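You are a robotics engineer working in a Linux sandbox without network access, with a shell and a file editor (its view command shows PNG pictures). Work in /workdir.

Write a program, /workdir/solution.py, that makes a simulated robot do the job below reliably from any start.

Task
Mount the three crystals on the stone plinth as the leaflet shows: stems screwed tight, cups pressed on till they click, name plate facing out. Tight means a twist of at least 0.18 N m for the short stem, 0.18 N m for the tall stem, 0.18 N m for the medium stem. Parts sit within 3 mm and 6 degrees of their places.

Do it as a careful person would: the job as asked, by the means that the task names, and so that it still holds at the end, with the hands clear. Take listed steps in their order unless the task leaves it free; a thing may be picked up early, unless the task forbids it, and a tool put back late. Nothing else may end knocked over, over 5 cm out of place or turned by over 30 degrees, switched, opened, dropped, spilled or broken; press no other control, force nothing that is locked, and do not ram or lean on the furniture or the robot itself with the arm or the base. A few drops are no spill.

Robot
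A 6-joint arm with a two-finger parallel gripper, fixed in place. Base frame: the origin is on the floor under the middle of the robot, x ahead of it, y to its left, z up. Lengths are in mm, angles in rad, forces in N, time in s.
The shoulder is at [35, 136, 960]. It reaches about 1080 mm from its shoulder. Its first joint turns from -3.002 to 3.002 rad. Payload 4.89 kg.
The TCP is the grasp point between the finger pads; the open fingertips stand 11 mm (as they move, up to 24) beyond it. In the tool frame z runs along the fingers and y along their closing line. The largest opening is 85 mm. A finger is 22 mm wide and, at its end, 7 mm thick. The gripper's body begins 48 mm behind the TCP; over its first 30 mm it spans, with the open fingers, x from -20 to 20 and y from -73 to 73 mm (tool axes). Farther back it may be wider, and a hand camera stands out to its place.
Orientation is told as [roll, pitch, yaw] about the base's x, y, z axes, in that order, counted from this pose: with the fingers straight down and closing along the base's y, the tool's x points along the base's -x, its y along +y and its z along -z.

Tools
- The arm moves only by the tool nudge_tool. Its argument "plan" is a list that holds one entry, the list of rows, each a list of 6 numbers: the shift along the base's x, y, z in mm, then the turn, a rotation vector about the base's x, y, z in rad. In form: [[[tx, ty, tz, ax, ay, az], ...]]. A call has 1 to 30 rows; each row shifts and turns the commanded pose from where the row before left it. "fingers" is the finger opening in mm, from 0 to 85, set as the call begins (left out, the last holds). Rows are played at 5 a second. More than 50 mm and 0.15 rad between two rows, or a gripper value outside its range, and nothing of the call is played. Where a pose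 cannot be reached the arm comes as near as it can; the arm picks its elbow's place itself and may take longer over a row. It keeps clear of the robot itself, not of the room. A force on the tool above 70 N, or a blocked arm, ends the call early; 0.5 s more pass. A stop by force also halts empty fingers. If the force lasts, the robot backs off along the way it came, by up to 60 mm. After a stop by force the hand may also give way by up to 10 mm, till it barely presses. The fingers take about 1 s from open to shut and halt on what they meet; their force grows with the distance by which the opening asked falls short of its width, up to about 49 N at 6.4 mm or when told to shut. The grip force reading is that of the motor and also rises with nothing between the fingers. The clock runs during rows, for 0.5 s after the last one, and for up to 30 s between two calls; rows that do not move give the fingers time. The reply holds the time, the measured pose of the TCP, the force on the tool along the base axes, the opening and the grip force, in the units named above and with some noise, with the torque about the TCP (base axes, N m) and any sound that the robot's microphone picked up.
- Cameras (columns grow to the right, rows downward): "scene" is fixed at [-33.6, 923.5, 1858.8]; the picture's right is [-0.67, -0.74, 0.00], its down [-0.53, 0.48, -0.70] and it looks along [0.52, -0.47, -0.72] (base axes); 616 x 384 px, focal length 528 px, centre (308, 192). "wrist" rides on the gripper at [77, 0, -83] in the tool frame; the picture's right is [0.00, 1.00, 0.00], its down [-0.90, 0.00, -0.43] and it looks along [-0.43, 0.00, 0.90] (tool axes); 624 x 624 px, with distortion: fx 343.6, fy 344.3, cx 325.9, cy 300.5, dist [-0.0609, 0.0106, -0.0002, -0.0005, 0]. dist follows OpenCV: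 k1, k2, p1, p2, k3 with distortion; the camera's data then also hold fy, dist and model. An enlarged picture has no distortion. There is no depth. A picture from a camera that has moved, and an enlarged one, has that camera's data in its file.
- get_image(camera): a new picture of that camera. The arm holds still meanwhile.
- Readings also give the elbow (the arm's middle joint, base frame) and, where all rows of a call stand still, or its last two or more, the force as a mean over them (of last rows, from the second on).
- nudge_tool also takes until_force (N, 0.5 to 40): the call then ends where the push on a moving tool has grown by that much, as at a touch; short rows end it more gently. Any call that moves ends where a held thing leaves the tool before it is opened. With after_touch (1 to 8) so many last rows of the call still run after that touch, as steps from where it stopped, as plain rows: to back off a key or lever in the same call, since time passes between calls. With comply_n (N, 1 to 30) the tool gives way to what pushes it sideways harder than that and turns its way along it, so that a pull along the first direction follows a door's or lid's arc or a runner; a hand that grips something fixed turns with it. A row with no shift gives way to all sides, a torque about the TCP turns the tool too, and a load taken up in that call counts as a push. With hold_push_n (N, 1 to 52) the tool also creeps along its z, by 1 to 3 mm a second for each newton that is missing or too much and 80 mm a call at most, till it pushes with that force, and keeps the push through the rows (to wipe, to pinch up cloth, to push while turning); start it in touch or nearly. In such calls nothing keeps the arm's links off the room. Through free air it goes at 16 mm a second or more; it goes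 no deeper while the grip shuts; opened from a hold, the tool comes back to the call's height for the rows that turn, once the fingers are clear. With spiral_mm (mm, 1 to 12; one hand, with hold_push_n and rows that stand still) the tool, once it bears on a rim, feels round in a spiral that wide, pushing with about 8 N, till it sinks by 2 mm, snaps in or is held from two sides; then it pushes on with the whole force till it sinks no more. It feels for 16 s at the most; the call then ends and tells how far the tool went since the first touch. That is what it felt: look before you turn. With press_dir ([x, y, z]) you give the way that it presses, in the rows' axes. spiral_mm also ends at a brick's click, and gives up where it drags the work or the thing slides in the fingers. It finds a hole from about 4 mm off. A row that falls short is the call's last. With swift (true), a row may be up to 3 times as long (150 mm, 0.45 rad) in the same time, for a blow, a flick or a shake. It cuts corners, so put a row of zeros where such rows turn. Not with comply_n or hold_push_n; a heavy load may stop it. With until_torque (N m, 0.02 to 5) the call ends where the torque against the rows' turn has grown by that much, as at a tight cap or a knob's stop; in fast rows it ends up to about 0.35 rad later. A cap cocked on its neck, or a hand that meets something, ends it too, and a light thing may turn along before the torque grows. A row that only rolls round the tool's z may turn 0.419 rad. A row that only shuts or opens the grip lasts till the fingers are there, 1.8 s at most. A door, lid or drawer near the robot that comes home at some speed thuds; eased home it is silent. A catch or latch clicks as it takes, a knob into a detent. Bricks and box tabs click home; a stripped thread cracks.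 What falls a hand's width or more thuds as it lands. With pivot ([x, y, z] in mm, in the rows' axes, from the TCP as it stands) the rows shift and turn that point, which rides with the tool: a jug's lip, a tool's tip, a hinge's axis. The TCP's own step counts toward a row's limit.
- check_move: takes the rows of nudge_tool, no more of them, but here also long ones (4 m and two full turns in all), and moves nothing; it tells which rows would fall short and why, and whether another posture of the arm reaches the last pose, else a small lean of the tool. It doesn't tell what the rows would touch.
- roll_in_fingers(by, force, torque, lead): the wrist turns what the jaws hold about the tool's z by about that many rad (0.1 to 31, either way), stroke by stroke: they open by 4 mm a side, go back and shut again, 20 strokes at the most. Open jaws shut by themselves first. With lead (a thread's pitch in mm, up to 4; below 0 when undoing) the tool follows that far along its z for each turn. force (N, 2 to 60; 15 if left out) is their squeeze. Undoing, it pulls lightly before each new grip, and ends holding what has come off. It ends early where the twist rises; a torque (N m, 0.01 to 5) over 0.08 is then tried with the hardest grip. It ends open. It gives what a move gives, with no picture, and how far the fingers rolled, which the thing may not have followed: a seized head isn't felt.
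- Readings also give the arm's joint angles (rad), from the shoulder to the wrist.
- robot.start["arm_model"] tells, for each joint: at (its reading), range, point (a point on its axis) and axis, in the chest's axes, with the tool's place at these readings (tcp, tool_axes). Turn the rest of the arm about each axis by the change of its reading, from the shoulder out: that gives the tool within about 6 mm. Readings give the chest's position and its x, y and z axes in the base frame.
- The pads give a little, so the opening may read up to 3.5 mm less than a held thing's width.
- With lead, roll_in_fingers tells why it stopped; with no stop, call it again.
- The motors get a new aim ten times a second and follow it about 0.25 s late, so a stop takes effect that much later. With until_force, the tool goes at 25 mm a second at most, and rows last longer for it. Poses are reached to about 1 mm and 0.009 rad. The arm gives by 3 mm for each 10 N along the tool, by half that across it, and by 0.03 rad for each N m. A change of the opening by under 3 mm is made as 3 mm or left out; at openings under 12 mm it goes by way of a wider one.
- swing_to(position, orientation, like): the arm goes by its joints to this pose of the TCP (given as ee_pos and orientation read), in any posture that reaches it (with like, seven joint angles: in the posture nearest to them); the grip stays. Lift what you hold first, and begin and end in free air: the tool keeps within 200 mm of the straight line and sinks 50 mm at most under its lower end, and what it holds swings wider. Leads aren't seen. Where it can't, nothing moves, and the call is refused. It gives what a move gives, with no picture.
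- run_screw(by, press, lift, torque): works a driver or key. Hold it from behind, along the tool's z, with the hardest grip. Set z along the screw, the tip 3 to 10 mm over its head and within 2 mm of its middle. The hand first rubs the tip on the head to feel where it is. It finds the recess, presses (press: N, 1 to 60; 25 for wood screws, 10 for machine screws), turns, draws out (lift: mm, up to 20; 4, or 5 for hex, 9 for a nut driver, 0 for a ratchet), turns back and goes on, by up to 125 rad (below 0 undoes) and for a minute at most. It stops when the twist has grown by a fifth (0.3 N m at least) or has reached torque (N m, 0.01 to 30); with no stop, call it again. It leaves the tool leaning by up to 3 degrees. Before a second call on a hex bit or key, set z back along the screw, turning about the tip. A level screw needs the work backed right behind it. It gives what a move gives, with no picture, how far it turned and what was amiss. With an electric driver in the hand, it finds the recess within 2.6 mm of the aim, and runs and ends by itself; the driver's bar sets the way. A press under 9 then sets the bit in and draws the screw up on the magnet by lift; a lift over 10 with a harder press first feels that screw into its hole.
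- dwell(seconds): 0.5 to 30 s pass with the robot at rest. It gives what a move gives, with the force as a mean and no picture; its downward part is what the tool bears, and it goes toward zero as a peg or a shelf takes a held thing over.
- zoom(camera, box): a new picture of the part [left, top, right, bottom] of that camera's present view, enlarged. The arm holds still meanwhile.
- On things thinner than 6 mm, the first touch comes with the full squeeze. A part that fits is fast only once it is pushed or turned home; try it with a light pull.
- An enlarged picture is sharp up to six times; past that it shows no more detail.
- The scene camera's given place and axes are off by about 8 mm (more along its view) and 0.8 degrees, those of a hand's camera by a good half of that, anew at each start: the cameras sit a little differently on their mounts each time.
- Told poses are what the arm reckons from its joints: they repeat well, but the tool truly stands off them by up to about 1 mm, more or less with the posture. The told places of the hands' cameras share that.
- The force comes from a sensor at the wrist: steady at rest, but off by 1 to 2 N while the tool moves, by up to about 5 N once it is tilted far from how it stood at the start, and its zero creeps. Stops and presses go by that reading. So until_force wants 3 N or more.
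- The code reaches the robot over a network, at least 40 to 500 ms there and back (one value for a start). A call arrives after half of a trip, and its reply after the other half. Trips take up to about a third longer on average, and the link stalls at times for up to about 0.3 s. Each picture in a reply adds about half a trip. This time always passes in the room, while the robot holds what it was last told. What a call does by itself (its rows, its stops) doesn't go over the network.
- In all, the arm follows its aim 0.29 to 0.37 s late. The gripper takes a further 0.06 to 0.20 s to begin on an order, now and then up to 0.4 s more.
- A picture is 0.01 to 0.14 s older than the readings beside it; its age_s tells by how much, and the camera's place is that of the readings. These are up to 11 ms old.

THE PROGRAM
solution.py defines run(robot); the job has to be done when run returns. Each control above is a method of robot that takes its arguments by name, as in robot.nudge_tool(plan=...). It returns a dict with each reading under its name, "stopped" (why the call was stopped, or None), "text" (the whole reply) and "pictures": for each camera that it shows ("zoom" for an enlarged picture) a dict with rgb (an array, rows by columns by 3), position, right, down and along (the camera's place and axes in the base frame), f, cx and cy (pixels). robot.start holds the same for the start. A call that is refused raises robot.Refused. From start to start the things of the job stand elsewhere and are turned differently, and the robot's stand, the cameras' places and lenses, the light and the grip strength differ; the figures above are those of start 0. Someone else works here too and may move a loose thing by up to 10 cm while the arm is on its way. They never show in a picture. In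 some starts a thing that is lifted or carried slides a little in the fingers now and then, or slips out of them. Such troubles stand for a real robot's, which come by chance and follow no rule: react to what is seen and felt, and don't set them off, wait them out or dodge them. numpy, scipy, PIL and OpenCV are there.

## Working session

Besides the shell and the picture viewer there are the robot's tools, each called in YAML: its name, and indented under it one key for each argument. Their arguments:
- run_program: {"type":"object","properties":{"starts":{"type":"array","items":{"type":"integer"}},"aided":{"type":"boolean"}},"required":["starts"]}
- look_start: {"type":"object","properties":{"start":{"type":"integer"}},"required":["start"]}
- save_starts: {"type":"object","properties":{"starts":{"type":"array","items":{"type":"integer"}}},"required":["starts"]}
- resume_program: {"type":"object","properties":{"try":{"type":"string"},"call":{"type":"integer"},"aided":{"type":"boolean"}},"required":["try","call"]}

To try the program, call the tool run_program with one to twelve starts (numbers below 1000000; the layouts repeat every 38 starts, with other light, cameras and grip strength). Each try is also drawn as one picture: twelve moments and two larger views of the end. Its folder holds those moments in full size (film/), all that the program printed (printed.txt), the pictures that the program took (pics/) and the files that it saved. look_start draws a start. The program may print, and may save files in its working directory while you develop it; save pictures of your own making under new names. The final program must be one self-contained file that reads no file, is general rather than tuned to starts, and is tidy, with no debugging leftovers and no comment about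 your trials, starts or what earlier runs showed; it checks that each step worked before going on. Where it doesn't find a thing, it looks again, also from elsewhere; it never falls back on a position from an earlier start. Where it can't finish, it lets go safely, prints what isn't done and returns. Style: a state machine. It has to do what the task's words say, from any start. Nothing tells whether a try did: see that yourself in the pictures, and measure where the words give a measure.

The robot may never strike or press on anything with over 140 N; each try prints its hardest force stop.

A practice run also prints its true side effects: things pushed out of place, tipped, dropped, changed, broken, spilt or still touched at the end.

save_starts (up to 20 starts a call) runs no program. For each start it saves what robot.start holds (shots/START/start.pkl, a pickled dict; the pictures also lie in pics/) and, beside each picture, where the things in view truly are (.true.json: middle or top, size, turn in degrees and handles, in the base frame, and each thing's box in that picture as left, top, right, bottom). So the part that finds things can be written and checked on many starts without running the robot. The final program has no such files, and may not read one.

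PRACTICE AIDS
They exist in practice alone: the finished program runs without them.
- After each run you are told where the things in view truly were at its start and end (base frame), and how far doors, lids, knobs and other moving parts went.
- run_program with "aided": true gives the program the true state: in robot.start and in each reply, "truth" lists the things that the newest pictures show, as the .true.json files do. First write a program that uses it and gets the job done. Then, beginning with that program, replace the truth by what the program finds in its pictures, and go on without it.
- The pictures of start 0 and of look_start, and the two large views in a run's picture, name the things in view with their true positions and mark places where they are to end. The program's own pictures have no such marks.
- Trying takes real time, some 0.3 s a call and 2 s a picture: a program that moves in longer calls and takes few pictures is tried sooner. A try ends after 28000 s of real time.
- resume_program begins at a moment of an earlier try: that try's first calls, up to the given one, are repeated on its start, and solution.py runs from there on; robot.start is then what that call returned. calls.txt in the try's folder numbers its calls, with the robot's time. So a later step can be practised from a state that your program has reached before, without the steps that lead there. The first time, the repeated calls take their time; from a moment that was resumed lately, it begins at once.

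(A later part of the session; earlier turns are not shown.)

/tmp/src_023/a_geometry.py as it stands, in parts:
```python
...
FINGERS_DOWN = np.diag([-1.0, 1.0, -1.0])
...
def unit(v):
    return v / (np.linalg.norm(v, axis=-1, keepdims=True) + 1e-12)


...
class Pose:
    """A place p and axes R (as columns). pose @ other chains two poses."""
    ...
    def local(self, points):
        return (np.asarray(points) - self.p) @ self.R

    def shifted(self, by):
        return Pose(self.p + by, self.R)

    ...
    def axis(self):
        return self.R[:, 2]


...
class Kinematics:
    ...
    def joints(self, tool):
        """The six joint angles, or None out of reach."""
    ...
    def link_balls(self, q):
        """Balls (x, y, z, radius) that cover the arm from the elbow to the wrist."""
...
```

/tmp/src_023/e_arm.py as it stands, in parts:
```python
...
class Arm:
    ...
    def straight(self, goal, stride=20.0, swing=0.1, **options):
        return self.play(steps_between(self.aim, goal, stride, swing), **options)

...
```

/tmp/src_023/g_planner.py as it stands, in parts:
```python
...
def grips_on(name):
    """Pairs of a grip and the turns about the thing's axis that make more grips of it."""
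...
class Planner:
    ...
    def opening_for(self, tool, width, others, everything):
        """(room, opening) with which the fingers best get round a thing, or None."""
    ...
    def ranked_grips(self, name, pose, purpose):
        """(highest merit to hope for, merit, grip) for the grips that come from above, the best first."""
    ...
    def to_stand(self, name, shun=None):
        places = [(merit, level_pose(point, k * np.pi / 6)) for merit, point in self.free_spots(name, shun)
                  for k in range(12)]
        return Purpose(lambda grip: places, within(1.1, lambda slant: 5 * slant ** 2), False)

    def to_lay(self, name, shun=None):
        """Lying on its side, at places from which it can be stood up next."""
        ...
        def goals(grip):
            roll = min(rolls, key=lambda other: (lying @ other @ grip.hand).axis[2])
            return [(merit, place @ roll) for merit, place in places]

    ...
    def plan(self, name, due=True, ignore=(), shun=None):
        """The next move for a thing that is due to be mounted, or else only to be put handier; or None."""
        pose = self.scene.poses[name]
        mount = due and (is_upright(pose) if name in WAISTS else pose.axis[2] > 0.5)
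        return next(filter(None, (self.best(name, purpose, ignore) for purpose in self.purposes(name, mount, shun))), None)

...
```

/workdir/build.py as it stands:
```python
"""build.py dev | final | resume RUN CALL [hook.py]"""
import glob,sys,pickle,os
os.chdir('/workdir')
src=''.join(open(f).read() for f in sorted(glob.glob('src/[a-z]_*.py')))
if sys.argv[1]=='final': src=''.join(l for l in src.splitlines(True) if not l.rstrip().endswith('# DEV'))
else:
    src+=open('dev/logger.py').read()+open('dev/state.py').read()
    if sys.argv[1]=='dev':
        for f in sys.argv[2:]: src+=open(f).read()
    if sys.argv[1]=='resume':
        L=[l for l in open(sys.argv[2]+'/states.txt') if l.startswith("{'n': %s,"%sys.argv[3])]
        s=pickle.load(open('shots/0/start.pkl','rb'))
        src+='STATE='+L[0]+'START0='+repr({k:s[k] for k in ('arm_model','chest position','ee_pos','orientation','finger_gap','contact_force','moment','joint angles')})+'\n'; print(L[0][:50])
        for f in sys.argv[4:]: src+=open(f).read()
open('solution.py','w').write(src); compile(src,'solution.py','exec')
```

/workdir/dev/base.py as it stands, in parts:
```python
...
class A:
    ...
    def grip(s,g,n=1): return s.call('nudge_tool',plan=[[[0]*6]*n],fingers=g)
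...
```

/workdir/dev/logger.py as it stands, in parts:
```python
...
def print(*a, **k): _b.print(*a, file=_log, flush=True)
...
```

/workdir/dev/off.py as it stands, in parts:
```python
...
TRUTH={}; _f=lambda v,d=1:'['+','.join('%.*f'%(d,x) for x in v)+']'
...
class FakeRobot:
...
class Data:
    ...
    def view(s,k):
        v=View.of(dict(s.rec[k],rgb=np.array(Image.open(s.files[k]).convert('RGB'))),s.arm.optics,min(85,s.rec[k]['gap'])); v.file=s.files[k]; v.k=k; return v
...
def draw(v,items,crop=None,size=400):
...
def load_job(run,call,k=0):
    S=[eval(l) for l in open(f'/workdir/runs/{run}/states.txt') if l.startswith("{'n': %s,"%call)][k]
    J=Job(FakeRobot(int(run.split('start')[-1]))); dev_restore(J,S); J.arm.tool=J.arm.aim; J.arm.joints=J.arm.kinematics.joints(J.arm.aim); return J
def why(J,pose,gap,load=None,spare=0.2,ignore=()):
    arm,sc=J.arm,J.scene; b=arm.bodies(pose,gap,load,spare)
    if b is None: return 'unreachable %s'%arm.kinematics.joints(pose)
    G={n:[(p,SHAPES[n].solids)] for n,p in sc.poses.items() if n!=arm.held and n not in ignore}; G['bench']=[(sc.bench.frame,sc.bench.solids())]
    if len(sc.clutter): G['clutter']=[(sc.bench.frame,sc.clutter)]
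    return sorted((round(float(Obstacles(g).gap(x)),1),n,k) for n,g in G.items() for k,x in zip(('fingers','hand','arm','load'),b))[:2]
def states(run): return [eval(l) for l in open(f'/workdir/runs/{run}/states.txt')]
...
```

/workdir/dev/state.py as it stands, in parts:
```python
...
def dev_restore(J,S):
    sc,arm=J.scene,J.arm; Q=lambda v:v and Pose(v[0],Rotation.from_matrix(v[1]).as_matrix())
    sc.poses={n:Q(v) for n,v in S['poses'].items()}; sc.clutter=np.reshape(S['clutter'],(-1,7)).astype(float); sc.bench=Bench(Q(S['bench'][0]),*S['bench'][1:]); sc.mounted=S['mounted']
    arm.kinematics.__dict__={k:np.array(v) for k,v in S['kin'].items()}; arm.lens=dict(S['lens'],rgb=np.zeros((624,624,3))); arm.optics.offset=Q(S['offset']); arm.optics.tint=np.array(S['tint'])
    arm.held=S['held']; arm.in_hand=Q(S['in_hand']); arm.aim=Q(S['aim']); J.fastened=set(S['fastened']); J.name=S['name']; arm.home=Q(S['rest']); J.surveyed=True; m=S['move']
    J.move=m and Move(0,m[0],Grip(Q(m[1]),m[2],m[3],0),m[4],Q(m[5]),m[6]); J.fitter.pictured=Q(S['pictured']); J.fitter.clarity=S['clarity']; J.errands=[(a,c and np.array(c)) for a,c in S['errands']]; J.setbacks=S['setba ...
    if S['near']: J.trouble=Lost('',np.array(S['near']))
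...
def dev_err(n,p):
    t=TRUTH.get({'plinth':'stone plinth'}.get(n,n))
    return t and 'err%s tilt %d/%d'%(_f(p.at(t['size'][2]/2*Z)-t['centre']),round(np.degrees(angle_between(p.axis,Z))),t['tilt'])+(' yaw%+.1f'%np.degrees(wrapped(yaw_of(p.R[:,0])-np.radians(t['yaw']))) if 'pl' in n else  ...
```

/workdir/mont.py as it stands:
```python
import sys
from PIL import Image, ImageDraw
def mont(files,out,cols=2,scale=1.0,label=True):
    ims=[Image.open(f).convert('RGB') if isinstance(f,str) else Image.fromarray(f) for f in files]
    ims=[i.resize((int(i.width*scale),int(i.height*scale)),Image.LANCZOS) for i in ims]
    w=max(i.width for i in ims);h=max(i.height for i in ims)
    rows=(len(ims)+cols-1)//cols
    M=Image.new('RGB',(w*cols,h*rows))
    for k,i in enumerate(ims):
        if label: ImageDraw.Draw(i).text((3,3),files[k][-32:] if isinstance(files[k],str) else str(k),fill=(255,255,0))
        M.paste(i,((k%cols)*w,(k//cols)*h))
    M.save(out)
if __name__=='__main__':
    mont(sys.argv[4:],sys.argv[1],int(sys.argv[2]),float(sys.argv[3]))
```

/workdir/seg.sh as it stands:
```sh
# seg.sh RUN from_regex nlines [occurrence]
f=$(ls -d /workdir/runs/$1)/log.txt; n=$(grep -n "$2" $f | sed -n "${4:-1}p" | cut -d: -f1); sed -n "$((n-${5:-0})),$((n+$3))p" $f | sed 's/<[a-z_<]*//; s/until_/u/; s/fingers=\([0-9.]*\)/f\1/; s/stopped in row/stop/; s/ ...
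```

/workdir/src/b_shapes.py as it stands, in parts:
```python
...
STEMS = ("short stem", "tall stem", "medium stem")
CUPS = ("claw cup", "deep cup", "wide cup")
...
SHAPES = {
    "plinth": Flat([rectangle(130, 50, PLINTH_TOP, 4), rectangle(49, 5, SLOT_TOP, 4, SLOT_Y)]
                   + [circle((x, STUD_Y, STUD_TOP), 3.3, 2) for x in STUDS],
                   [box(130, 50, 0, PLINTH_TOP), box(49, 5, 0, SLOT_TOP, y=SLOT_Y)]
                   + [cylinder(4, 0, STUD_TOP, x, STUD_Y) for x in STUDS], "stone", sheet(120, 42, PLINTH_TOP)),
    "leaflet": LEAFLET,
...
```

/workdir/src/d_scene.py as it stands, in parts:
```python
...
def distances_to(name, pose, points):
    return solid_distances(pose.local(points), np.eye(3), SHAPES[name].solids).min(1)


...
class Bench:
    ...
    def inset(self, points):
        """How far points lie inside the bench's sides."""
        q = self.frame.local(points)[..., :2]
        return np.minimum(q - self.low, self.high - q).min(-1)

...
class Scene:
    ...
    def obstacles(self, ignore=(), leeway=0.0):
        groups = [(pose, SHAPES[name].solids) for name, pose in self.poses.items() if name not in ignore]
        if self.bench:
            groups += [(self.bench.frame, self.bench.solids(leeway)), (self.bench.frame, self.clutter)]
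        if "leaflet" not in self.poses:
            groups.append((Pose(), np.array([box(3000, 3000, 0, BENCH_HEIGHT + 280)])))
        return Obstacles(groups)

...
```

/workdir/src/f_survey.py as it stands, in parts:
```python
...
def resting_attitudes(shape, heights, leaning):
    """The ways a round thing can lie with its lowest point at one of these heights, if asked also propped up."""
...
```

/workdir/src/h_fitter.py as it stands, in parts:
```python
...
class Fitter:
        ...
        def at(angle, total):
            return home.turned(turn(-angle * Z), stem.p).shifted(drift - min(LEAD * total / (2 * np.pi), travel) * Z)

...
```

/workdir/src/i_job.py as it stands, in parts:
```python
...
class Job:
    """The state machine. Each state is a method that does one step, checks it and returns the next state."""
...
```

```bash
cd /workdir && cat > sm.sh <<'E'
# sm.sh RUNPREFIX : one-line summaries
for d in /workdir/runs/$1*; do echo "--- $(basename $d): $(grep -c '^Mounted' $d/log.txt) mounted; $(tail -1 $d/log.txt | cut -c1-60)"; grep -n '^Setback' $d/log.txt | sed 's/Setback: //; s/the //g' | awk -F: '{if($2==p){c++}else{if(p)print l":"p(c>1?" x"c:"");p=$2;l=$1;c=1}}END{if(p)print l":"p(c>1?" x"c:"")}' | cut -c1-110 | head -${2:-30}; tail -3 $d/printed.txt | cut -c1-200; done
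E
./sm.sh 024
```

```text
--- 024_start15: 11 mounted; The crystal stand is complete.
--- 024_start16: 11 mounted; The crystal stand is complete.
--- 024_start17: 11 mounted; The crystal stand is complete.
--- 024_start18: 6 mounted; Not done: wide cup, rose quartz ball, amethyst point, seleni
--- 024_start22: 11 mounted; The crystal stand is complete.
--- 024_start23: 6 mounted; Not done: wide cup, rose quartz ball, amethyst point, seleni
--- 024_start25: 0 mounted; Not done: step plate, short stem, tall stem, medium stem, cl
--- 024_start27: 1 mounted; Not done: short stem, tall stem, medium stem, claw cup, deepawk: cmd. line:1: error: attempt to use non-function `p' in function call
awk: cmd. line:1: error: attempt to use non-function `p' in function call
awk: cmd. line:1: error: attempt to use non-function `p' in function call
awk: cmd. line:1: error: attempt to use non-function `p' in function call
awk: cmd. line:1: error: attempt to use non-function `p' in function call
awk: cmd. line:1: error: attempt to use non-function `p' in function call
awk: cmd. line:1: error: attempt to use non-function `p' in function call
awk: cmd. line:1: error: attempt to use non-function `p' in function call
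awk: cmd. line:1: error: attempt to use non-function `p' in function call
awk: cmd. line:1: error: attempt to use non-function `p' in function call
awk: cmd. line:1: error: attempt to use non-function `p' in function call
awk: cmd. line:1: error: attempt to use non-function `p' in function call
awk: cmd. line:1: error: attempt to use non-function `p' in function call
awk: cmd. line:1: error: attempt to use non-function `p' in function call
awk: cmd. line:1: error: attempt to use non-function `p' in function call
awk: cmd. line:1: error: attempt to use non-function `p' in function call
```

```bash
cd /workdir && sed -i 's/":"p(c/":" p (c/g' sm.sh && ./sm.sh 024
```

```text
--- 024_start15: 11 mounted; The crystal stand is complete.
134:short stem left fingers.
749:TEST DROP deep cup at [692. 584. 820.].
830:deep cup left fingers.
1019:TEST DROP wide cup at [656. 515. 952.].
1262:TEST DROP selenite tower at [635. 149. 897.].
1429:TEST DROP name plate at [686. 326. 841.].
1505:name plate is no longer where it was.
--- 024_start16: 11 mounted; The crystal stand is complete.
445:TEST DROP medium stem at [660. 212. 843.].
685:TEST DROP claw cup at [767. 425. 800.].
1023:TEST DROP amethyst point at [757.  51. 930.].
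1145:something is under amethyst point.
1285:TEST DROP name plate at [743.  83. 962.].
--- 024_start17: 11 mounted; The crystal stand is complete.
88:TEST DROP step plate at [663.  77. 831.].
225:TEST DROP short stem at [867. 270. 818.].
761:claw cup is not fast yet.
840:TEST DROP deep cup at [868.  65. 839.].
1031:TEST DROP wide cup at [638. 221. 953.].
1266:arm was held up on its way (None).
1276:amethyst point is not where it was.
1480:TEST DROP name plate at [ 773. -148.  993.].
--- 024_start18: 6 mounted; Not done: wide cup, rose quartz ball, amethyst point, seleni
86:TEST DROP amethyst point at [ 806. -169.  856.].
169:step plate left fingers.
312:short stem left fingers.
397:TEST DROP short stem at [669. 401. 807.].
739:TEST DROP medium stem at [726.  97. 813.].
1019:claw cup is not fast yet.
1173:TEST DROP wide cup at [814. 274. 953.].
1240:there is no way to take wide cup. x7
1705:wide cup is not where it was.
1772:there is no way to take wide cup.
--- 024_start22: 11 mounted; The crystal stand is complete.
138:TEST DROP short stem at [757. 422. 829.].
328:TEST DROP tall stem at [764. 434. 815.].
768:claw cup is not fast yet.
855:TEST DROP deep cup at [700. 508. 875.].
1174:selenite tower is no longer where it was.
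1186:selenite tower is not where it was.
1267:TEST DROP selenite tower at [837. 297. 862.].
--- 024_start23: 6 mounted; Not done: wide cup, rose quartz ball, amethyst point, seleni
89:TEST DROP step plate at [602. -78. 805.].
386:tall stem is no longer where it was.
396:tall stem is not where it was.
622:TEST DROP medium stem at [643. 310. 797.].
951:TEST DROP deep cup at [772.  24. 899.].
1127:TEST DROP wide cup at [725.  12. 886.].
1194:there is no way to take wide cup. x5
1525:wide cup is not where it was. x4
--- 024_start25: 0 mounted; Not done: step plate, short stem, tall stem, medium stem, cl
88:TEST DROP step plate at [ 630. -345.  830.].
161:there is no way to take step plate. x9
--- 024_start27: 1 mounted; Not done: short stem, tall stem, medium stem, claw cup, deep
88:TEST DROP step plate at [ 436. -382.  831.].
223:TEST DROP short stem at [ 775. -402.  831.].
295:there is no way to take short stem. x9
```

```bash
cd /workdir && export OMP_NUM_THREADS=1 OPENBLAS_NUM_THREADS=1 && cat > dev/o11.py <<'E'
"""o11.py RUN ... : pictures of the inspection before the first make_room"""
exec(open('/workdir/dev/off.py').read())
ims=[]
for run in sys.argv[1:]:
    run,_,occ=run.partition(':')
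    D=Data('/workdir/runs/'+run); a=[s for s in states(run) if s['state']=='make_room'][int(occ or 0)]
    J=Job(FakeRobot(D.start)); dev_restore(J,a); D.arm.optics=J.arm.optics; n=a['name']; p=J.scene.poses[n]
    loc=[s for s in states(run) if s['state']=='locate' and s['n']<a['n']][-1]['n']
    ks=[k for k,r in enumerate(D.rec) if r['n']>loc][:3]; TRUTH.update(D.rec[ks[-1]]['truth'])
    print(run,a['n'],n,p.p,p.axis,dev_err(n,p))
    ims+=[draw(D.view(k),[(n,p)],(p.at(SHAPES[n].middle),SHAPES[n].size+28),300) for k in ks]
mont(ims,'/tmp/m.png',3 if len(ims)<10 else 6,1 if len(ims)<10 else 0.85)
E
python dev/o11.py 024_start18 024_start23 024_start25 024_start27; grep -h -E "^(INSPECT|PARTS)" runs/024_start23/log.txt | tail -12 | cut -c1-110;  grep -h -E "^(INSPECT|PARTS)" runs/024_start18/log.txt | tail -8 | cut -c1-110
```

```text
024_start18 815 wide cup [601.32 254.98 760.57] [-0.01 -0.01 -1.  ] err[-210.8,-43.1,-184.9] tilt 179/0
024_start23 800 wide cup [703.09   7.11 760.17] [-0.02 -0.   -1.  ] err[0.9,-0.9,-0.3] tilt 179/180
024_start25 107 step plate [ 613.07 -357.04  752.05] [0.57 0.05 0.82] err[-0.5,0.1,0.1] tilt 35/34 yaw+179.6
024_start27 186 short stem [ 926.82 -270.19  756.38] [-0.54  0.84 -0.08] err[1.1,-0.6,1.2] tilt 95/95
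PARTS {'wide': np.float64(0.32)}
INSPECT wide cup 0.85 [-0.1  0.3  0.1] err[0.8,-1.0,-0.3] tilt 179/180
PARTS {'wide': np.float64(0.3)}
INSPECT wide cup 0.88 [-0.9 -0.3  0. ] err[0.2,-1.0,-0.2] tilt 179/180
PARTS {'wide': 0.34}
INSPECT wide cup 0.29 [-1.9  2.3 -5.8] err[-130.4,171.8,11.7] tilt 93/180
PARTS {'wide': 0.46}
INSPECT wide cup 0.27 [-10.6   2.9   2.4] err[-226.4,-1.6,12.4] tilt 103/180
PARTS {'wide': 0.3}
INSPECT wide cup 0.27 [ 8.1 -4.1 -0.8] err[103.8,380.9,9.8] tilt 112/180
PARTS {'wide': 0.35}
INSPECT wide cup 0.32 [ 0.4 -8.2 -4.3] err[-128.8,94.6,11.7] tilt 86/180
PARTS {'wide': np.float64(0.29)}
INSPECT wide cup 0.87 [-0.4  0.1 -0.4] err[-210.7,-43.0,-184.9] tilt 180/0
PARTS {'wide': np.float64(0.29)}
INSPECT wide cup 0.83 [-0.4  0.3 -0.2] err[-210.8,-42.9,-184.7] tilt 179/0
PARTS {'wide': 0.36}
INSPECT wide cup 0.39 [10.2 -3.4 -7.3] err[103.6,-373.9,-157.5] tilt 72/0
PARTS {'wide': np.float64(0.28)}
INSPECT wide cup 0.87 [-0.4  0.3 -0.2] err[-210.6,-43.1,-184.9] tilt 180/0
```

View /tmp/m.png

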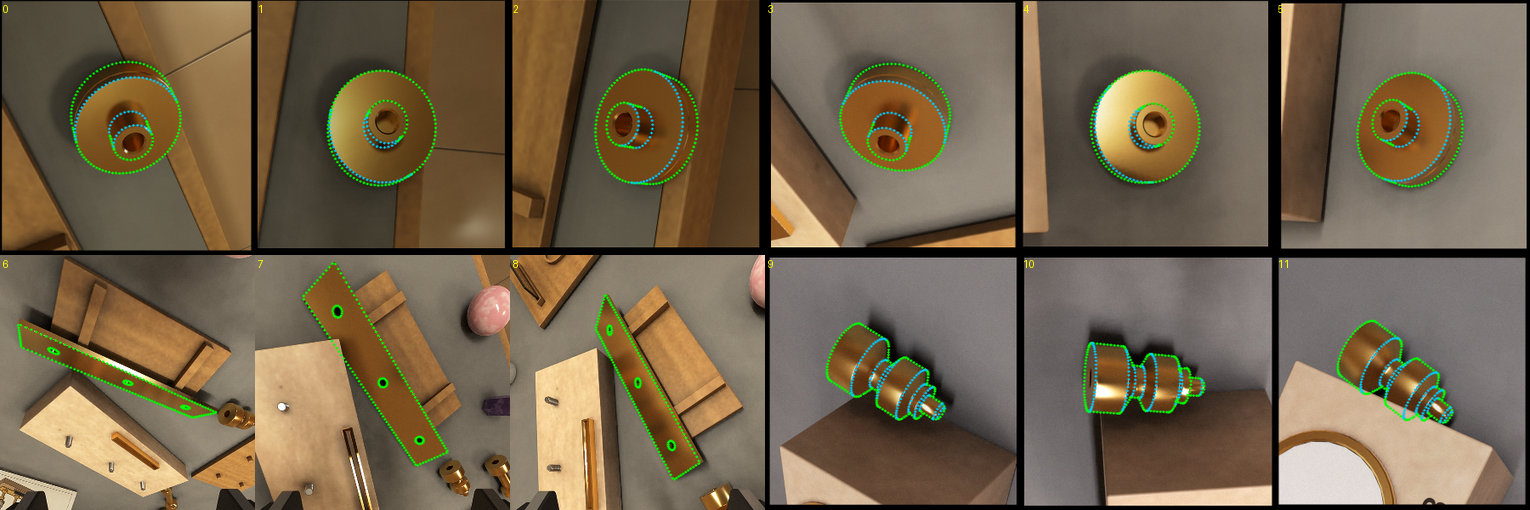

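```bash
cd /workdir && export OMP_NUM_THREADS=1 OPENBLAS_NUM_THREADS=1 && cat > /tmp/a.py <<'E'
exec(open('/workdir/dev/off.py').read())
J=load_job('024_start23',800,-1); P=J.planner; sc=J.scene
base=sc.poses['wide cup']
for n in CUPS+STEMS[:1]:
    sh=SHAPES[n]; old=sc.poses[n]; sc.poses['wide cup']=base.shifted((0,900,0))
    print(n,'rest tilts',sorted({round(np.degrees(np.arccos(a.axis[2]))) for a in resting_attitudes(sh,[0],False)}),'com',sh.patch.mean(0)[2])
    sc.poses[n]=Pose((640,0,sc.bench.level+sh.height),base.R)
    pu=P.to_lay(n); G=list(P.ranked_grips(n,sc.poses[n],pu))
    print(' grips',len(G),sorted({(g.width,round(np.degrees(g.slant))) for _,_,g in G}),'places',len(pu.goals(grips_on(n)[0][0])))
    m=P.plan(n); print(' plan',m and (m.grip.width,np.degrees(m.grip.slant),m.goal.axis))
    sc.poses[n]=old
E
timeout 300 python /tmp/a.py; sed -n '/^def fingertip/,/^def hand_hulls/p' src/*.py; grep -n -A9 '"claw cup":' src/b_shapes.py | head -24
```

```text
claw cup rest tilts [0, 38, 180] com 10.757451265284413
 grips 0 [] places 12
 plan None
deep cup rest tilts [0, 50, 90, 180] com 12.841708914003073
 grips 588 [(32, 120), (32, 128), (32, 135)] places 12
 plan (32, np.float64(135.0), array([-0.56, -0.83,  0.  ]))
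wide cup rest tilts [0, 34, 90, 180] com 10.950022561712908
 grips 0 [] places 12
 plan None
short stem rest tilts [0, 95] com 20.60879775079674
 grips 2284 [(25, 120), (25, 128), (25, 135), (29, 120), (29, 128), (29, 135)] places 12
 plan (29, np.float64(127.50000000000001), array([-0.92,  0.38, -0.08]))
def fingertip(gap):
    """How far the fingertips stand beyond the TCP at this opening."""
    return np.sqrt(57.5 ** 2 - (gap / 2 - 5.5) ** 2) - 33.0


@functools.lru_cache(64)
def hand_balls(gap):
    """Balls (x, y, z, radius) in the tool frame that cover the hand with a safe margin."""
    tip, half = fingertip(gap), gap / 2
    side = [(x, half + y, tip - z, 1.2) for x in (-11, -5.5, 0, 5.5, 11) for y in (0, 7.5)
            for z in (0, 6, 12, 19, 26, 33)]
    side += [(x, half + 10.5, tip - z, 5.5) for x in (-4, 4) for z in (10, 17, 24, 31, 38)]
    side += [(x, half + y, tip - 49, 14) for x in (-6, 6) for y in (13, 22)]
    for t in (0.33, 0.67, 1.0):
        side.append((0, half + 24 + t * (35 - half), tip - 49 - t * (tip + 30), 15))
        side += [(x, 14 + (1 - t) * half, tip - 49 - t * (tip + 23), 12) for x in (-12, 12)]
    side += [(0, 18, -69, 24), (0, 35, -90, 24), (20, 20, -110, 16), (-20, 20, -110, 16)]
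    middle = [(86.5, 0, -97, 26), (60, 0, -108, 19), (35, 0, -113, 19), (-40, 0, -95, 26), (-40, 0, -110, 26)]
    middle += [(0, 0, -z, 47) for z in range(130, 280, 28)]
    return np.vstack([side, np.array(side) * [1, -1, 1, 1], middle])


def hand_hulls(gap):
267:    "claw cup": cup(20, 22, Clawed, [cylinder(1.3, z - 2, z + 2, *(r * heading(k * np.pi / 3))[:2]) for k in range(6)
268-                                     for r, z in ((21, 24), (23.5, 28.5), (26, 32.5))]),
269-    "deep cup": cup(16, 32),
270-    "wide cup": cup(22, 21),
271-    "rose quartz ball": Ball(24, "pink"),
272-    "amethyst point": Pointed(13, 58, 76, "violet"),
273-    "selenite tower": Turned([(0, 0), (18, 0), (19, 1), (18.8, 30.5), (15.5, 32.5), (15, 47), (11.5, 49), (11, 59),
274-                              (7, 61), (6, 68.3), (0, 68.3)],
275-                             [cylinder(19, 0, 32), cylinder(15.5, 0, 48), cylinder(11.5, 0, 60), cylinder(7, 0, 68)],
276-                             "white"),
```

```bash
cd /workdir && export OMP_NUM_THREADS=1 OPENBLAS_NUM_THREADS=1 && cat > /tmp/a.py <<'E'
exec(open('/workdir/dev/off.py').read())
J=load_job('024_start27',186,-1); P=J.planner; sc=J.scene; n='short stem'; pose=sc.poses[n]
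c=sc.bench.frame.at(sc.clutter[:,:3]*[1,1,0]); k=np.linalg.norm((c-pose.at(27*Z))[:,:2],axis=1)<55
e1=unit(pose.axis*[1,1,0]); e2=np.cross(Z,e1)
print([(int((x-pose.p)@e1),int((x-pose.p)@e2),int(2*h)) for x,h in zip(c[k],sc.clutter[k,2])])
for pu in (P.to_stand(n),P.to_lay(n)):
    C=collections.Counter()
    for hope,merit,g in P.ranked_grips(n,pose,pu):
        t=pose@g.hand
        w=why(J,t,g.width+3.6,None,0.8,(n,))
        f=P.opening_for(t,g.width,sc.obstacles((n,)),sc.obstacles())
        C[g.width,'unreach' if isinstance(w,str) else (w[0][1:] if w[0][0]<0 else 'free'),bool(f)]+=1
    print(C)
E
timeout 500 python /tmp/a.py; sed -n '/^class Kinematics/,$p' src/a_geometry.py
```

```text
[(76, -3, 138), (63, -22, 138), (48, -25, 138), (51, -41, 138), (32, -29, 114), (35, -44, 114), (16, -32, 90), (19, -48, 90)]
Counter({(29, ('clutter', 'hand'), False): 73, (25, ('clutter', 'hand'), False): 36})
Counter({(29, ('clutter', 'hand'), False): 257, (25, ('clutter', 'hand'), False): 182, (29, 'unreach', False): 178, (25, 'unreach', False): 102, (29, ('clutter', 'fingers'), False): 6, (np.float64(54.0), ('clutter', 'hand'), False): 3, (np.float64(54.0), 'unreach', False): 2, (np.float64(54.0), ('clutter', 'fingers'), False): 1})
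class Kinematics:
    """Closed-form joint angles for the elbow-up posture, with lengths from the arm model."""

    def __init__(self, start):
        model = start["arm_model"]
        used = [0, 1, 3, 4, 5, 6]
        point = np.array(model["point"])[used]
        axis = np.array(model["axis"])[used]
        self.limits = np.array(model["range"])[used]
        self.base = point[0] + start["chest position"]
        self.upper = np.linalg.norm(np.cross(point[2] - point[1], axis[1]))
        self.fore = np.linalg.norm(np.cross(point[3] - point[2], axis[1]))
        self.aside = (point[4] - point[0]) @ axis[1]
        self.wrist = abs((point[5] - point[4]) @ axis[4])
        self.hand = (np.array(model["tcp"]) - point[4]) @ axis[5]

    def joints(self, tool):
        """The six joint angles, or None out of reach."""
        w = tool.p - self.hand * tool.axis - self.base
        radius = np.hypot(w[0], w[1])
        if radius < 1.5 * self.aside:
            return None
        swing = yaw_of(w) - np.arcsin(self.aside / radius)
        m = turn(-swing * Z) @ tool.R @ FINGERS_DOWN
        pitch = np.arctan2(m[0, 2], m[2, 2])
        out = w @ heading(swing) - self.wrist * np.cos(pitch)
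        up = w[2] + self.wrist * np.sin(pitch)
        bend = (out ** 2 + up ** 2 - self.upper ** 2 - self.fore ** 2) / (2 * self.upper * self.fore)
        if abs(bend) > 1:
            return None
        elbow = np.arccos(bend)
        lift = np.arctan2(out, up) - np.arctan2(self.fore * np.sin(elbow), self.upper + self.fore * bend)
        return np.array([swing, lift, elbow, lift + elbow - pitch,
                         np.pi / 2 + np.arcsin(np.clip(m[1, 2], -1, 1)), -np.arctan2(m[1, 0], m[1, 1])])

    def easy_joints(self, tool, spare=1.0):
        """The joint angles if they keep away from limits and singular postures, else None."""
        q = self.joints(tool)
        if q is None or abs(q[4] - np.pi / 2) > 1.4 - 0.15 * spare:
            return None
        margin = spare * np.array([0.1, 0.1, 0.3, 0.15, 0.1, 0.1])
        return q if np.all((q > self.limits[:, 0] + margin) & (q < self.limits[:, 1] - margin)) else None

    @staticmethod
    def wrist_angles(q):
        """The hand's pitch, side lean and spin relative to the arm's plane."""
        return np.array([q[1] + q[2] - q[3], np.pi / 2 - q[4], -q[5]])

    def posed(self, point, wrist, local=(0, 0, 0)):
        """The tool pose with these wrist angles that puts a point of the tool frame at point."""
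        R = turn(wrist[0] * Y) @ turn(wrist[1] * X) @ turn(wrist[2] * Z) @ FINGERS_DOWN
        aside = self.aside + R[1] @ (self.hand * Z + local)
        away = point - self.base
        R = turn((yaw_of(away) - np.arcsin(np.clip(aside / np.hypot(*away[:2]), -1, 1))) * Z) @ R
        return Pose(point - R @ local, R)

    def link_balls(self, q):
        """Balls (x, y, z, radius) that cover the arm from the elbow to the wrist."""
        frame = level_pose(self.base, q[0])
        elbow = self.upper * np.array([np.sin(q[1]), 0, np.cos(q[1])])
        wrist = elbow + self.fore * np.array([np.sin(q[1] + q[2]), 0, np.cos(q[1] + q[2])])
        onward = turn((q[1] + q[2] - q[3]) * Y)[:, 0]
        centres = [wrist + t * (elbow - wrist) for t in np.linspace(0, 1, 8)]
        centres += [elbow - y * Y for y in (75, 150)] + [wrist + y * Y for y in (-20, 45, 90, self.aside)]
        centres += [wrist + self.aside * Y + t * onward for t in (-25, 50)]
        return np.column_stack([frame.at(centres), np.full(len(centres), 48.0)])
```

```bash
cd /workdir && grep -n -A22 "^def skin_balls" src/*.py | cut -d- -f3- ; W=170 ./seg.sh 024_start17 'arm was held up' 3 1 12 | grep -v pic;  W=170 ./seg.sh 024_start16 'something is under' 1 1 12 | grep -v pic; W=170 ./seg.sh 024_start15 'name plate is no longer' 0 1 6 | grep -v pic
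```

```text
src/b_shapes.py:333:def skin_balls(shape):
    """Small balls all over a thing, in its own frame."""
    points = []
    for x, y, z, hx, hy, hz, is_round in shape.solids:
        for level in np.linspace(z - hz, z + hz, int(hz / 6) + 2):
            ring = circle((0, 0, level), hx, 10) if is_round else rectangle(hx, hy, level, 8)
            points.append(ring[:, :3] + [x, y, 0])
    points = np.vstack(points)
    return np.column_stack([points, np.full(len(points), 0.5)])


HOLD amethyst point stay 0.7 0.2 slid 0.7 0.3 held: err[-0.1,0.4,17.7] tilt 1/180 seen: err[0.1,0.9,17.6] tilt 1/180
== set_down amethyst point (call 810, cpu 258, real 2331)
#811 hover 4 | [686.8,-320.4,796.8] [0.021,1.067,1.070] F[-2.7,4.5,18.9] M[-0.04,0.37,-0.08] g25.9/42 
#812 settle 2 | [687.2,-320.3,796.4] [-0.002,1.071,1.049] F[-4.1,4.7,30.7] M[-0.19,0.53,-0.09] g25.9/42 
#813 settle 2 | [687.1,-320.9,793.5] [-0.010,1.068,1.042] F[-4.1,4.1,34.6] M[-0.31,0.60,-0.14] g25.9/42 
#814 settle 2 | [687.2,-320.1,788.3] [-0.014,1.053,1.035] F[-2.7,3.6,31.9] M[-0.34,0.48,-0.05] g25.9/41 
#815 lower 13 uforce=4.0| [687.2,-320.1,769.6] [-0.016,1.049,1.031] F[-2.8,4.6,32.7] M[-0.39,0.47,-0.14] g25.9/42 
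LOWERED amethyst point -5.5
#816 fingers 1 f38.9| [688.3,-320.2,769.5] [-0.017,1.052,1.032] F[1.2,1.4,1.6] M[0.04,0.03,-0.04] g38.4/0 
#817 let_go 6 | [704.0,-286.3,778.4] [-0.003,1.026,1.042] F[1.1,1.0,1.0] M[0.03,0.06,-0.05] g38.4/0 
== locate amethyst point (call 817, cpu 258, real 2345)
#818 travel 11 | [759.5,-278.8,868.1] [-0.414,0.279,-0.021] F[0.3,0.7,0.8] M[-0.05,0.05,0.00] g38.4/0 
Setback: the arm was held up on its way (None).
== recover amethyst point (call 818, cpu 258, real 2347)
== locate amethyst point (call 818, cpu 258, real 2347)
#819 travel 5 f85.0| [761.0,-323.2,893.9] [-0.148,0.286,-0.108] F[1.0,1.0,0.6] M[-0.12,0.13,-0.02] g84.8/0 
#750 lift 5 uforce=16.0| [830.9,-9.6,793.4] [0.011,-0.519,-0.014] F[0.2,-0.5,-2.4] M[0.06,-0.12,0.06] g26.0/38 
== carry amethyst point (call 750, cpu 168, real 2151)
#751 travel 30 | [840.1,-11.3,800.6] [-0.007,1.047,2.609] F[-0.4,-0.2,-1.9] M[-0.03,-0.13,0.09] g26.0/38 
#752 travel 1 | [840.2,-11.3,800.5] [-0.007,1.045,2.609] F[-0.5,0.1,-2.0] M[-0.03,-0.13,0.08] g26.0/38 
HOLD amethyst point stay 0.83 0.3 slid 0.83 0.3 held: err[-0.4,0.2,0.7] tilt 0/0 seen: err[-0.4,0.2,0.7] tilt 0/0
== set_down amethyst point (call 753, cpu 168, real 2160)
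#754 hover 4 | [840.3,-11.3,789.2] [-0.007,1.045,2.609] F[-0.2,-0.2,-1.7] M[-0.01,-0.07,0.11] g26.0/38 
#755 lower 14 uforce=4.0| [841.2,-7.8,797.6] [-0.017,1.056,2.601] F[-1.1,0.1,-2.8] M[-0.10,-0.26,0.10] g26.0/38 the forearm leant on something, up to 81 N; hardest press 
LOWERED amethyst point 23.0
HOLD amethyst point stay 0.83 0.1 slid 0.84 0.2 held: err[-0.4,-0.3,1.0] tilt 1/0 seen: err[-0.2,-0.5,1.0] tilt 1/0
Setback: something is under the amethyst point.
== recover amethyst point (call 756, cpu 168, real 2167)
MISFIT name plate 2.3 -3.4 0.001
== grasp name plate (call 974, cpu 365, real 2799)
MOVE name plate True w 3 slant 7 open 19 merit -1.1 [685. 298. 773.] 1.0
#975 travel 10 f19.0| [686.1,264.9,859.8] [0.005,-0.136,1.541] F[1.2,1.1,0.4] M[-0.17,0.21,0.01] g18.9/0 
LAST LOOK name plate 3.9 0.85 err[0.7,0.6,-4.1] tilt 0/0 yaw+0.4
Setback: the name plate is no longer where it was.
```

```bash
cd /workdir && export OMP_NUM_THREADS=1 OPENBLAS_NUM_THREADS=1 && grep -h -o "the [a-z ]* leant on.*" runs/02[134]*/log.txt | cut -c1-250; cat > /tmp/a.py <<'E'
exec(open('/workdir/dev/off.py').read())
J=load_job('024_start16',753,-1); sc=J.scene; arm=J.arm
for dz in (0,-11,-16,-22):
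    t=arm.aim.shifted(dz*Z); print(why(J,t,26,None))
q=arm.kinematics.joints(t); print(q); B=arm.kinematics.link_balls(q)
for b in B: print(b.round(), sorted((round(float(distances_to(n,p,b[None,:3])[0]-48)),n) for n,p in sc.poses.items())[:2],round(b[2]-48-740))
print({n:p.p.round() for n,p in sc.poses.items() if 'leaf' in n})
E
python /tmp/a.py; ls runs/024_start16/film; grep -n -B2 -A14 "^LEAFLET" src/b_shapes.py
```

```text
the forearm leant on something, up to 81 N; hardest press of base, trunk or arm so far: 80 N; stops so far: 1; stopped in row 10: the arm was blocked (forearm on something outside)
the forearm leant on something, up to 75 N; hardest press of base, trunk or arm so far: 80 N; stops so far: 2; stopped in row 14: the arm was blocked (forearm on something outside)
the forearm leant on something, up to 18 N; hardest press of base, trunk or arm so far: 80 N; stops so far: 2
the forearm leant on something, up to 9 N; hardest press of base, trunk or arm so far: 80 N; stops so far: 2
[(21.8, 'wide cup', 'hand'), (22.6, 'name plate', 'hand')]
[(15.4, 'name plate', 'hand'), (15.6, 'plinth', 'hand')]
[(12.1, 'plinth', 'hand'), (12.7, 'name plate', 'hand')]
[(8.4, 'bench', 'arm'), (8.5, 'plinth', 'hand')]
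[-0.07  1.05  1.65  3.7   1.96 -2.9 ]
[596. -37. 816.  48.] [(13, 'crystal board'), (100, 'name plate')] 28
[572. -35. 867.  48.] [(65, 'crystal board'), (141, 'name plate')] 79
[548. -33. 918.  48.] [(120, 'crystal board'), (188, 'name plate')] 130
[524. -32. 968.  48.] [(174, 'crystal board'), (239, 'name plate')] 180
[ 500.  -30. 1019.   48.] [(230, 'crystal board'), (291, 'name plate')] 231
[ 476.  -28. 1069.   48.] [(285, 'crystal board'), (344, 'name plate')] 281
[ 452.  -27. 1120.   48.] [(340, 'crystal board'), (397, 'wide cup')] 332
[ 428.  -25. 1171.   48.] [(396, 'crystal board'), (444, 'wide cup')] 383
[ 423. -100. 1171.   48.] [(396, 'crystal board'), (454, 'name plate')] 383
[ 418. -175. 1171.   48.] [(404, 'crystal board'), (466, 'name plate')] 383
[594. -57. 816.  48.] [(11, 'crystal board'), (101, 'name plate')] 28
[599.   8. 816.  48.] [(11, 'crystal board'), (99, 'name plate')] 28
[602.  53. 816.  48.] [(20, 'crystal board'), (70, 'plate rest')] 28
[605.  97. 816.  48.] [(40, 'plate rest'), (41, 'crystal board')] 28
[591.  98. 795.  48.] [(27, 'crystal board'), (31, 'plate rest')] 7
[632.  95. 858.  48.] [(72, 'plate rest'), (76, 'crystal board')] 70
{'leaflet': array([1059.,  106.,  740.]), 'other leaflet': array([1059.,  106.,  740.])}
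00_0s.png
01_58s.png
02_126s.png
03_211s.png
04_305s.png
05_481s.png
06_670s.png
07_982s.png
08_1157s.png
09_1429s.png
10_1673s.png
11_2028s.png
238-PEGS = list(itertools.product((-35, 35), (-65, 0, 65)))
239-RINGS = [(0, 9, 24), (-35, -60, 18), (35, -60, 18)]
240:LEAFLET = Flat([loop([(-210, -96, 3), (210, -96, 3), (210, 54, 265), (-210, 54, 265)], 10)],
241-               [box(210, 96 - 4.7 * k, 0, 16.6 * (k + 1), y=4.7 * k) for k in range(16)], "white",
242-               [(x, 75 * t - 21, 134 + 131 * t) for x, t, _ in sheet(195, 0.9, 0)])
243-
244-SHAPES = {
245-    "plinth": Flat([rectangle(130, 50, PLINTH_TOP, 4), rectangle(49, 5, SLOT_TOP, 4, SLOT_Y)]
246-                   + [circle((x, STUD_Y, STUD_TOP), 3.3, 2) for x in STUDS],
247-                   [box(130, 50, 0, PLINTH_TOP), box(49, 5, 0, SLOT_TOP, y=SLOT_Y)]
248-                   + [cylinder(4, 0, STUD_TOP, x, STUD_Y) for x in STUDS], "stone", sheet(120, 42, PLINTH_TOP)),
249-    "leaflet": LEAFLET,
250-    "other leaflet": LEAFLET,
251-    "peg board": Flat([rectangle(70, 100, BOARD_TOP, 5)] + [circle((x, y, 19), 4, 3) for x, y in PEGS],
252-                      [box(70, 100, 0, BOARD_TOP)] + [cylinder(4.5, 0, 19, x, y) for x, y in PEGS],
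253-                      "wood", sheet(62, 92, BOARD_TOP)),
254-    "crystal board": Flat([rectangle(70, 100, BOARD_TOP, 5), rectangle(45, 1.5, 40, 5, HOLDER_Y)]
```

```bash
cd /workdir && grep -n "leant on" runs/02*/log.txt | sed 's/<[a-z_<]*//; s/hardest press of base, trunk or arm so far/max/' | cut -c6-260; W=150 ./seg.sh 024_start16 'something is under' 22 1 0 | grep -v -E "pic|leant"
```

```text
022_start3/log.txt:232:#146 t291 travel 13 | [620.0,-194.0,804.2] [-0.302,-0.003,-1.929] F[0.6,-0.8,-1.4] M[0.13,0.11,-0.01] g2.9/34 the forearm leant on something, up to 25 N; stops so far: 1; stopped in row 13: the arm was blocked (forearm on something 
024_start16/log.txt:1141:#755 t1575 lower 14 until_force=4.0| [841.2,-7.8,797.6] [-0.017,1.056,2.601] F[-1.1,0.1,-2.8] M[-0.10,-0.26,0.10] g26.0/38 the forearm leant on something, up to 81 N; max: 80 N; stops so far: 1; stopped in row 10: the arm was bloc
024_start16/log.txt:1402:#915 t1925 lower 14 until_force=4.0| [831.4,-127.6,774.7] [-0.033,1.058,2.066] F[-1.9,-0.9,-2.2] M[-0.09,-0.16,0.30] g2.8/33 the forearm leant on something, up to 75 N; max: 80 N; stops so far: 2; stopped in row 14: the arm was bl
024_start16/log.txt:1404:#916 t1926 fingers 1 fingers=15.8| [831.0,-127.6,774.2] [-0.025,1.056,2.073] F[-1.8,-1.1,-1.8] M[-0.15,-0.14,0.22] g15.9/0 the forearm leant on something, up to 18 N; max: 80 N; stops so far: 2
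024_start16/log.txt:1405:#917 t1928 let_go 5 | [811.0,-94.2,794.9] [-0.021,1.054,2.077] F[-0.2,-1.0,-2.0] M[-0.15,-0.08,0.13] g15.9/0 the forearm leant on something, up to 9 N; max: 80 N; stops so far: 2
Setback: something is under the amethyst point.
== recover amethyst point (call 756, cpu 168, real 2167)
#757 back_off 6 uforce=20.0| [841.7,-7.9,822.6] [-0.017,1.056,2.601] F[-0.3,-0.5,-3.0] M[-0.08,-0.23,0.13] g26.0/38 hardest press of base, trunk or ar
HOLD amethyst point stay 0.83 0.3 slid 0.83 0.7 held: err[0.1,0.6,1.0] tilt 1/0 seen: err[0.1,0.6,1.0] tilt 1/0
== carry amethyst point (call 758, cpu 169, real 2171)
#759 travel 9 | [829.5,-130.2,801.5] [0.005,1.042,2.094] F[-1.7,-0.7,-2.6] M[-0.12,-0.15,0.27] g26.0/38 hardest press of base, trunk or arm so far: 80
HOLD amethyst point stay 0.82 0.2 slid 0.83 0.3 held: err[-0.1,0.3,0.6] tilt 0/1 seen: err[-0.2,0.3,0.6] tilt 0/1
== set_down amethyst point (call 760, cpu 169, real 2176)
#761 hover 4 | [829.6,-130.2,788.7] [0.005,1.042,2.094] F[-0.8,-1.4,-2.2] M[-0.04,-0.10,0.22] g26.0/38 hardest press of base, trunk or arm so far: 80 
#762 lower 14 uforce=4.0| [829.7,-130.2,780.4] [0.000,1.047,2.091] F[-1.3,-0.8,-1.1] M[-0.09,-0.12,0.23] g26.0/37 hardest press of base, trunk or arm 
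LOWERED amethyst point 5.6
#763 fingers 1 f39.0| [829.7,-130.2,780.4] [0.000,1.047,2.091] F[-1.3,-0.8,-1.2] M[-0.04,-0.10,0.26] g38.8/0 hardest press of base, trunk or arm so fa
#764 let_go 6 | [810.3,-96.7,802.9] [0.000,1.047,2.091] F[-1.3,-1.0,-1.8] M[-0.11,-0.13,0.22] g38.8/0 hardest press of base, trunk or arm so far: 80 N
== locate amethyst point (call 764, cpu 169, real 2182)
#765 travel 11 | [796.1,-36.3,872.9] [-0.517,0.452,1.281] F[-0.9,-0.6,-2.4] M[-0.12,-0.20,0.14] g38.8/0 hardest press of base, trunk or arm so far: 80
#766 fingers 1 f85.0| [796.4,-36.1,872.9] [-0.517,0.452,1.283] F[-1.2,-1.0,-2.0] M[0.00,-0.22,0.20] g85.2/0 hardest press of base, trunk or arm so far
#768 travel 12 | [737.2,-122.2,889.3] [-0.805,-0.346,1.396] F[-0.1,0.1,-0.9] M[0.02,-0.15,0.05] g85.2/0 hardest press of base, trunk or arm so far: 80
#770 travel 15 | [874.6,-41.9,881.7] [0.323,0.466,1.677] F[-1.5,-1.8,-1.5] M[0.10,-0.09,0.03] g85.2/0 hardest press of base, trunk or arm so far: 80 N
```

```bash
cd /workdir && export OMP_NUM_THREADS=1 OPENBLAS_NUM_THREADS=1 && cat > /tmp/a.py <<'E'
exec(open('/workdir/dev/off.py').read())
J=load_job('024_start16',753,-1); sc=J.scene; arm=J.arm; K=arm.kinematics
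print({k:v for k,v in vars(K).items() if k!='limits'})
for p,o in (([840.3,-11.3,777],[-0.007,1.045,2.609]),([829.7,-130.2,780.4],[0,1.047,2.091]),([831.4,-127.6,774.7],[-0.033,1.058,2.066]),([831.0,-127.6,774.2],[-0.025,1.056,2.073])):
    t=Pose(p,Rotation.from_euler('xyz',o).as_matrix()@FINGERS_DOWN); q=K.joints(t); B=K.link_balls(q)
    print(q,'w1',B[0,:3],'inset',sc.bench.inset(B[0,:3]),'board',sc.poses['crystal board'].local(B[0,:3]),'w2',B[14,:3],sc.poses['crystal board'].local(B[14,:3]),'dir',unit(B[0,:3]-B[1,:3]))
E
python /tmp/a.py; grep -n "^== set_down" runs/024_start16/log.txt | tail -2; cat > dev/h_look.py <<'E'
def dev_hook(J,state):
    from PIL import Image
    arm=J.arm; r=arm.robot._r
    arm.straight(arm.aim.shifted(-14*Z),stride=3.0)
    p=r.get_image(camera='scene')['pictures']['scene']; w=arm.kinematics.link_balls(arm.kinematics.joints(arm.aim))[0,:3]-p['position']
    u,v=p['cx']+p['f']*(w@p['right'])/(w@p['along']),p['cy']+p['f']*(w@p['down'])/(w@p['along'])
    z=r.zoom(camera='scene',box=[int(u-80),int(v-50),int(u+80),int(v+50)])['pictures']['zoom']
    _pickle.dump((z,arm.joints),open('z.pkl','wb'))
    return None
E
python build.py resume runs/024_start16 753 dev/h_look.py
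```

```text
{'base': array([ 60. ,   0.1, 960.2]), 'upper': array(425.03), 'fore': array(392.), 'aside': array(134.04), 'wrist': array(100.02), 'hand': array(242.1)}
[-0.07  1.06  1.65  3.7   1.96 -2.9 ] w1 [595.75 -36.46 814.51] inset 62.82562156291388 board [  4.99 -69.98  75.51] w2 [591.33  98.19 793.51] [-129.32  -80.49   54.51] dir [ 0.42 -0.03 -0.9 ]
[-0.12  1.08  1.5   3.38  2.34 -2.55] w1 [640.05 -72.66 829.37] inset 107.17052373612582 board [ 39.14 -24.08  90.37] w2 [639.55  62.49 811.34] [-95.84 -30.7   72.34] dir [ 0.53 -0.07 -0.84]
[-0.12  1.1   1.49  3.41  2.33 -2.55] w1 [640.56 -70.71 819.96] inset 107.66920307921093 board [ 37.17 -23.67  80.96] w2 [639.94  64.4  801.6 ] [-97.77 -30.4   62.6 ] dir [ 0.52 -0.06 -0.85]
[-0.12  1.1   1.49  3.41  2.33 -2.55] w1 [640.39 -70.67 820.18] inset 107.50832475644252 board [ 37.14 -23.83  81.18] w2 [639.7   64.45 801.88] [-97.81 -30.64  62.89] dir [ 0.52 -0.06 -0.85]
1369:== set_down name plate (call 893, cpu 265, real 2549)
1397:== set_down name plate (call 910, cpu 269, real 2595)
{'n': 753, 'state': 'set_down', 'poses': {'plinth'
```

resume_program:
  try: "024_start16"
  call: 753

```text
start 16: the program ran to its end; ended at 1572 s after 3 calls; force stops 0; side effects: cs point is still touched; picture: runs/025_start16/film.png
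truly, at the start (base frame, mm): stone plinth middle [783.0, 205.0, 764.0], turned -80.0 degrees; step plate middle [652.0, 233.0, 761.0], turned -80.0 degrees; name plate middle [741.0, -38.0, 765.0], turned -93.0 degrees; rose quartz ball middle [865.0, -111.0, 764.0], turned 168.0 degrees; amethyst point middle [704.0, -171.0, 778.0], turned -76.0 degrees; selenite tower middle [891.0, 188.0, 774.0], turned 1.0 degrees; short stem middle [631.0, 382.0, 753.0], turned 74.0 degrees; claw cup middle [768.0, 425.0, 767.0], turned 159.0 degrees; tall stem middle [875.0, 563.0, 754.0], turned 31.0 degrees; deep cup middle [670.0, 598.0, 756.0], turned -67.0 degrees; medium stem middle [569.0, 332.0, 753.0], turned 141.0 degrees; wide cup middle [930.0, 381.0, 750.0], turned -34.0 degrees; plate rest middle [652.0, 233.0, 749.0], turned -80.0 degrees
truly, at the end (base frame, mm): stone plinth middle [783.0, 205.0, 764.0], turned -81.0 degrees; step plate middle [797.0, 208.0, 776.0], turned -80.0 degrees; name plate middle [741.0, -38.0, 765.0], turned -93.0 degrees; rose quartz ball middle [784.0, 286.0, 864.0], turned -168.0 degrees; amethyst point middle [857.0, -21.0, 784.0], turned -150.0 degrees; selenite tower middle [891.0, 188.0, 774.0], turned 1.0 degrees; short stem middle [784.0, 286.0, 806.0], turned 173.0 degrees; claw cup middle [784.0, 286.0, 841.0], turned 144.0 degrees; tall stem middle [797.0, 207.0, 833.0], turned -156.0 degrees; deep cup middle [797.0, 207.0, 895.0], turned -95.0 degrees; medium stem middle [810.0, 128.0, 818.0], turned 66.0 degrees; wide cup middle [810.0, 128.0, 860.0], turned -26.0 degrees; crystal board middle [667.0, -35.0, 749.0], turned -93.0 degrees; crystal stand leaflet middle [1058.0, 102.0, 873.0], turned -92.0 degrees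; plate rest middle [652.0, 233.0, 749.0], turned -80.0 degrees
```

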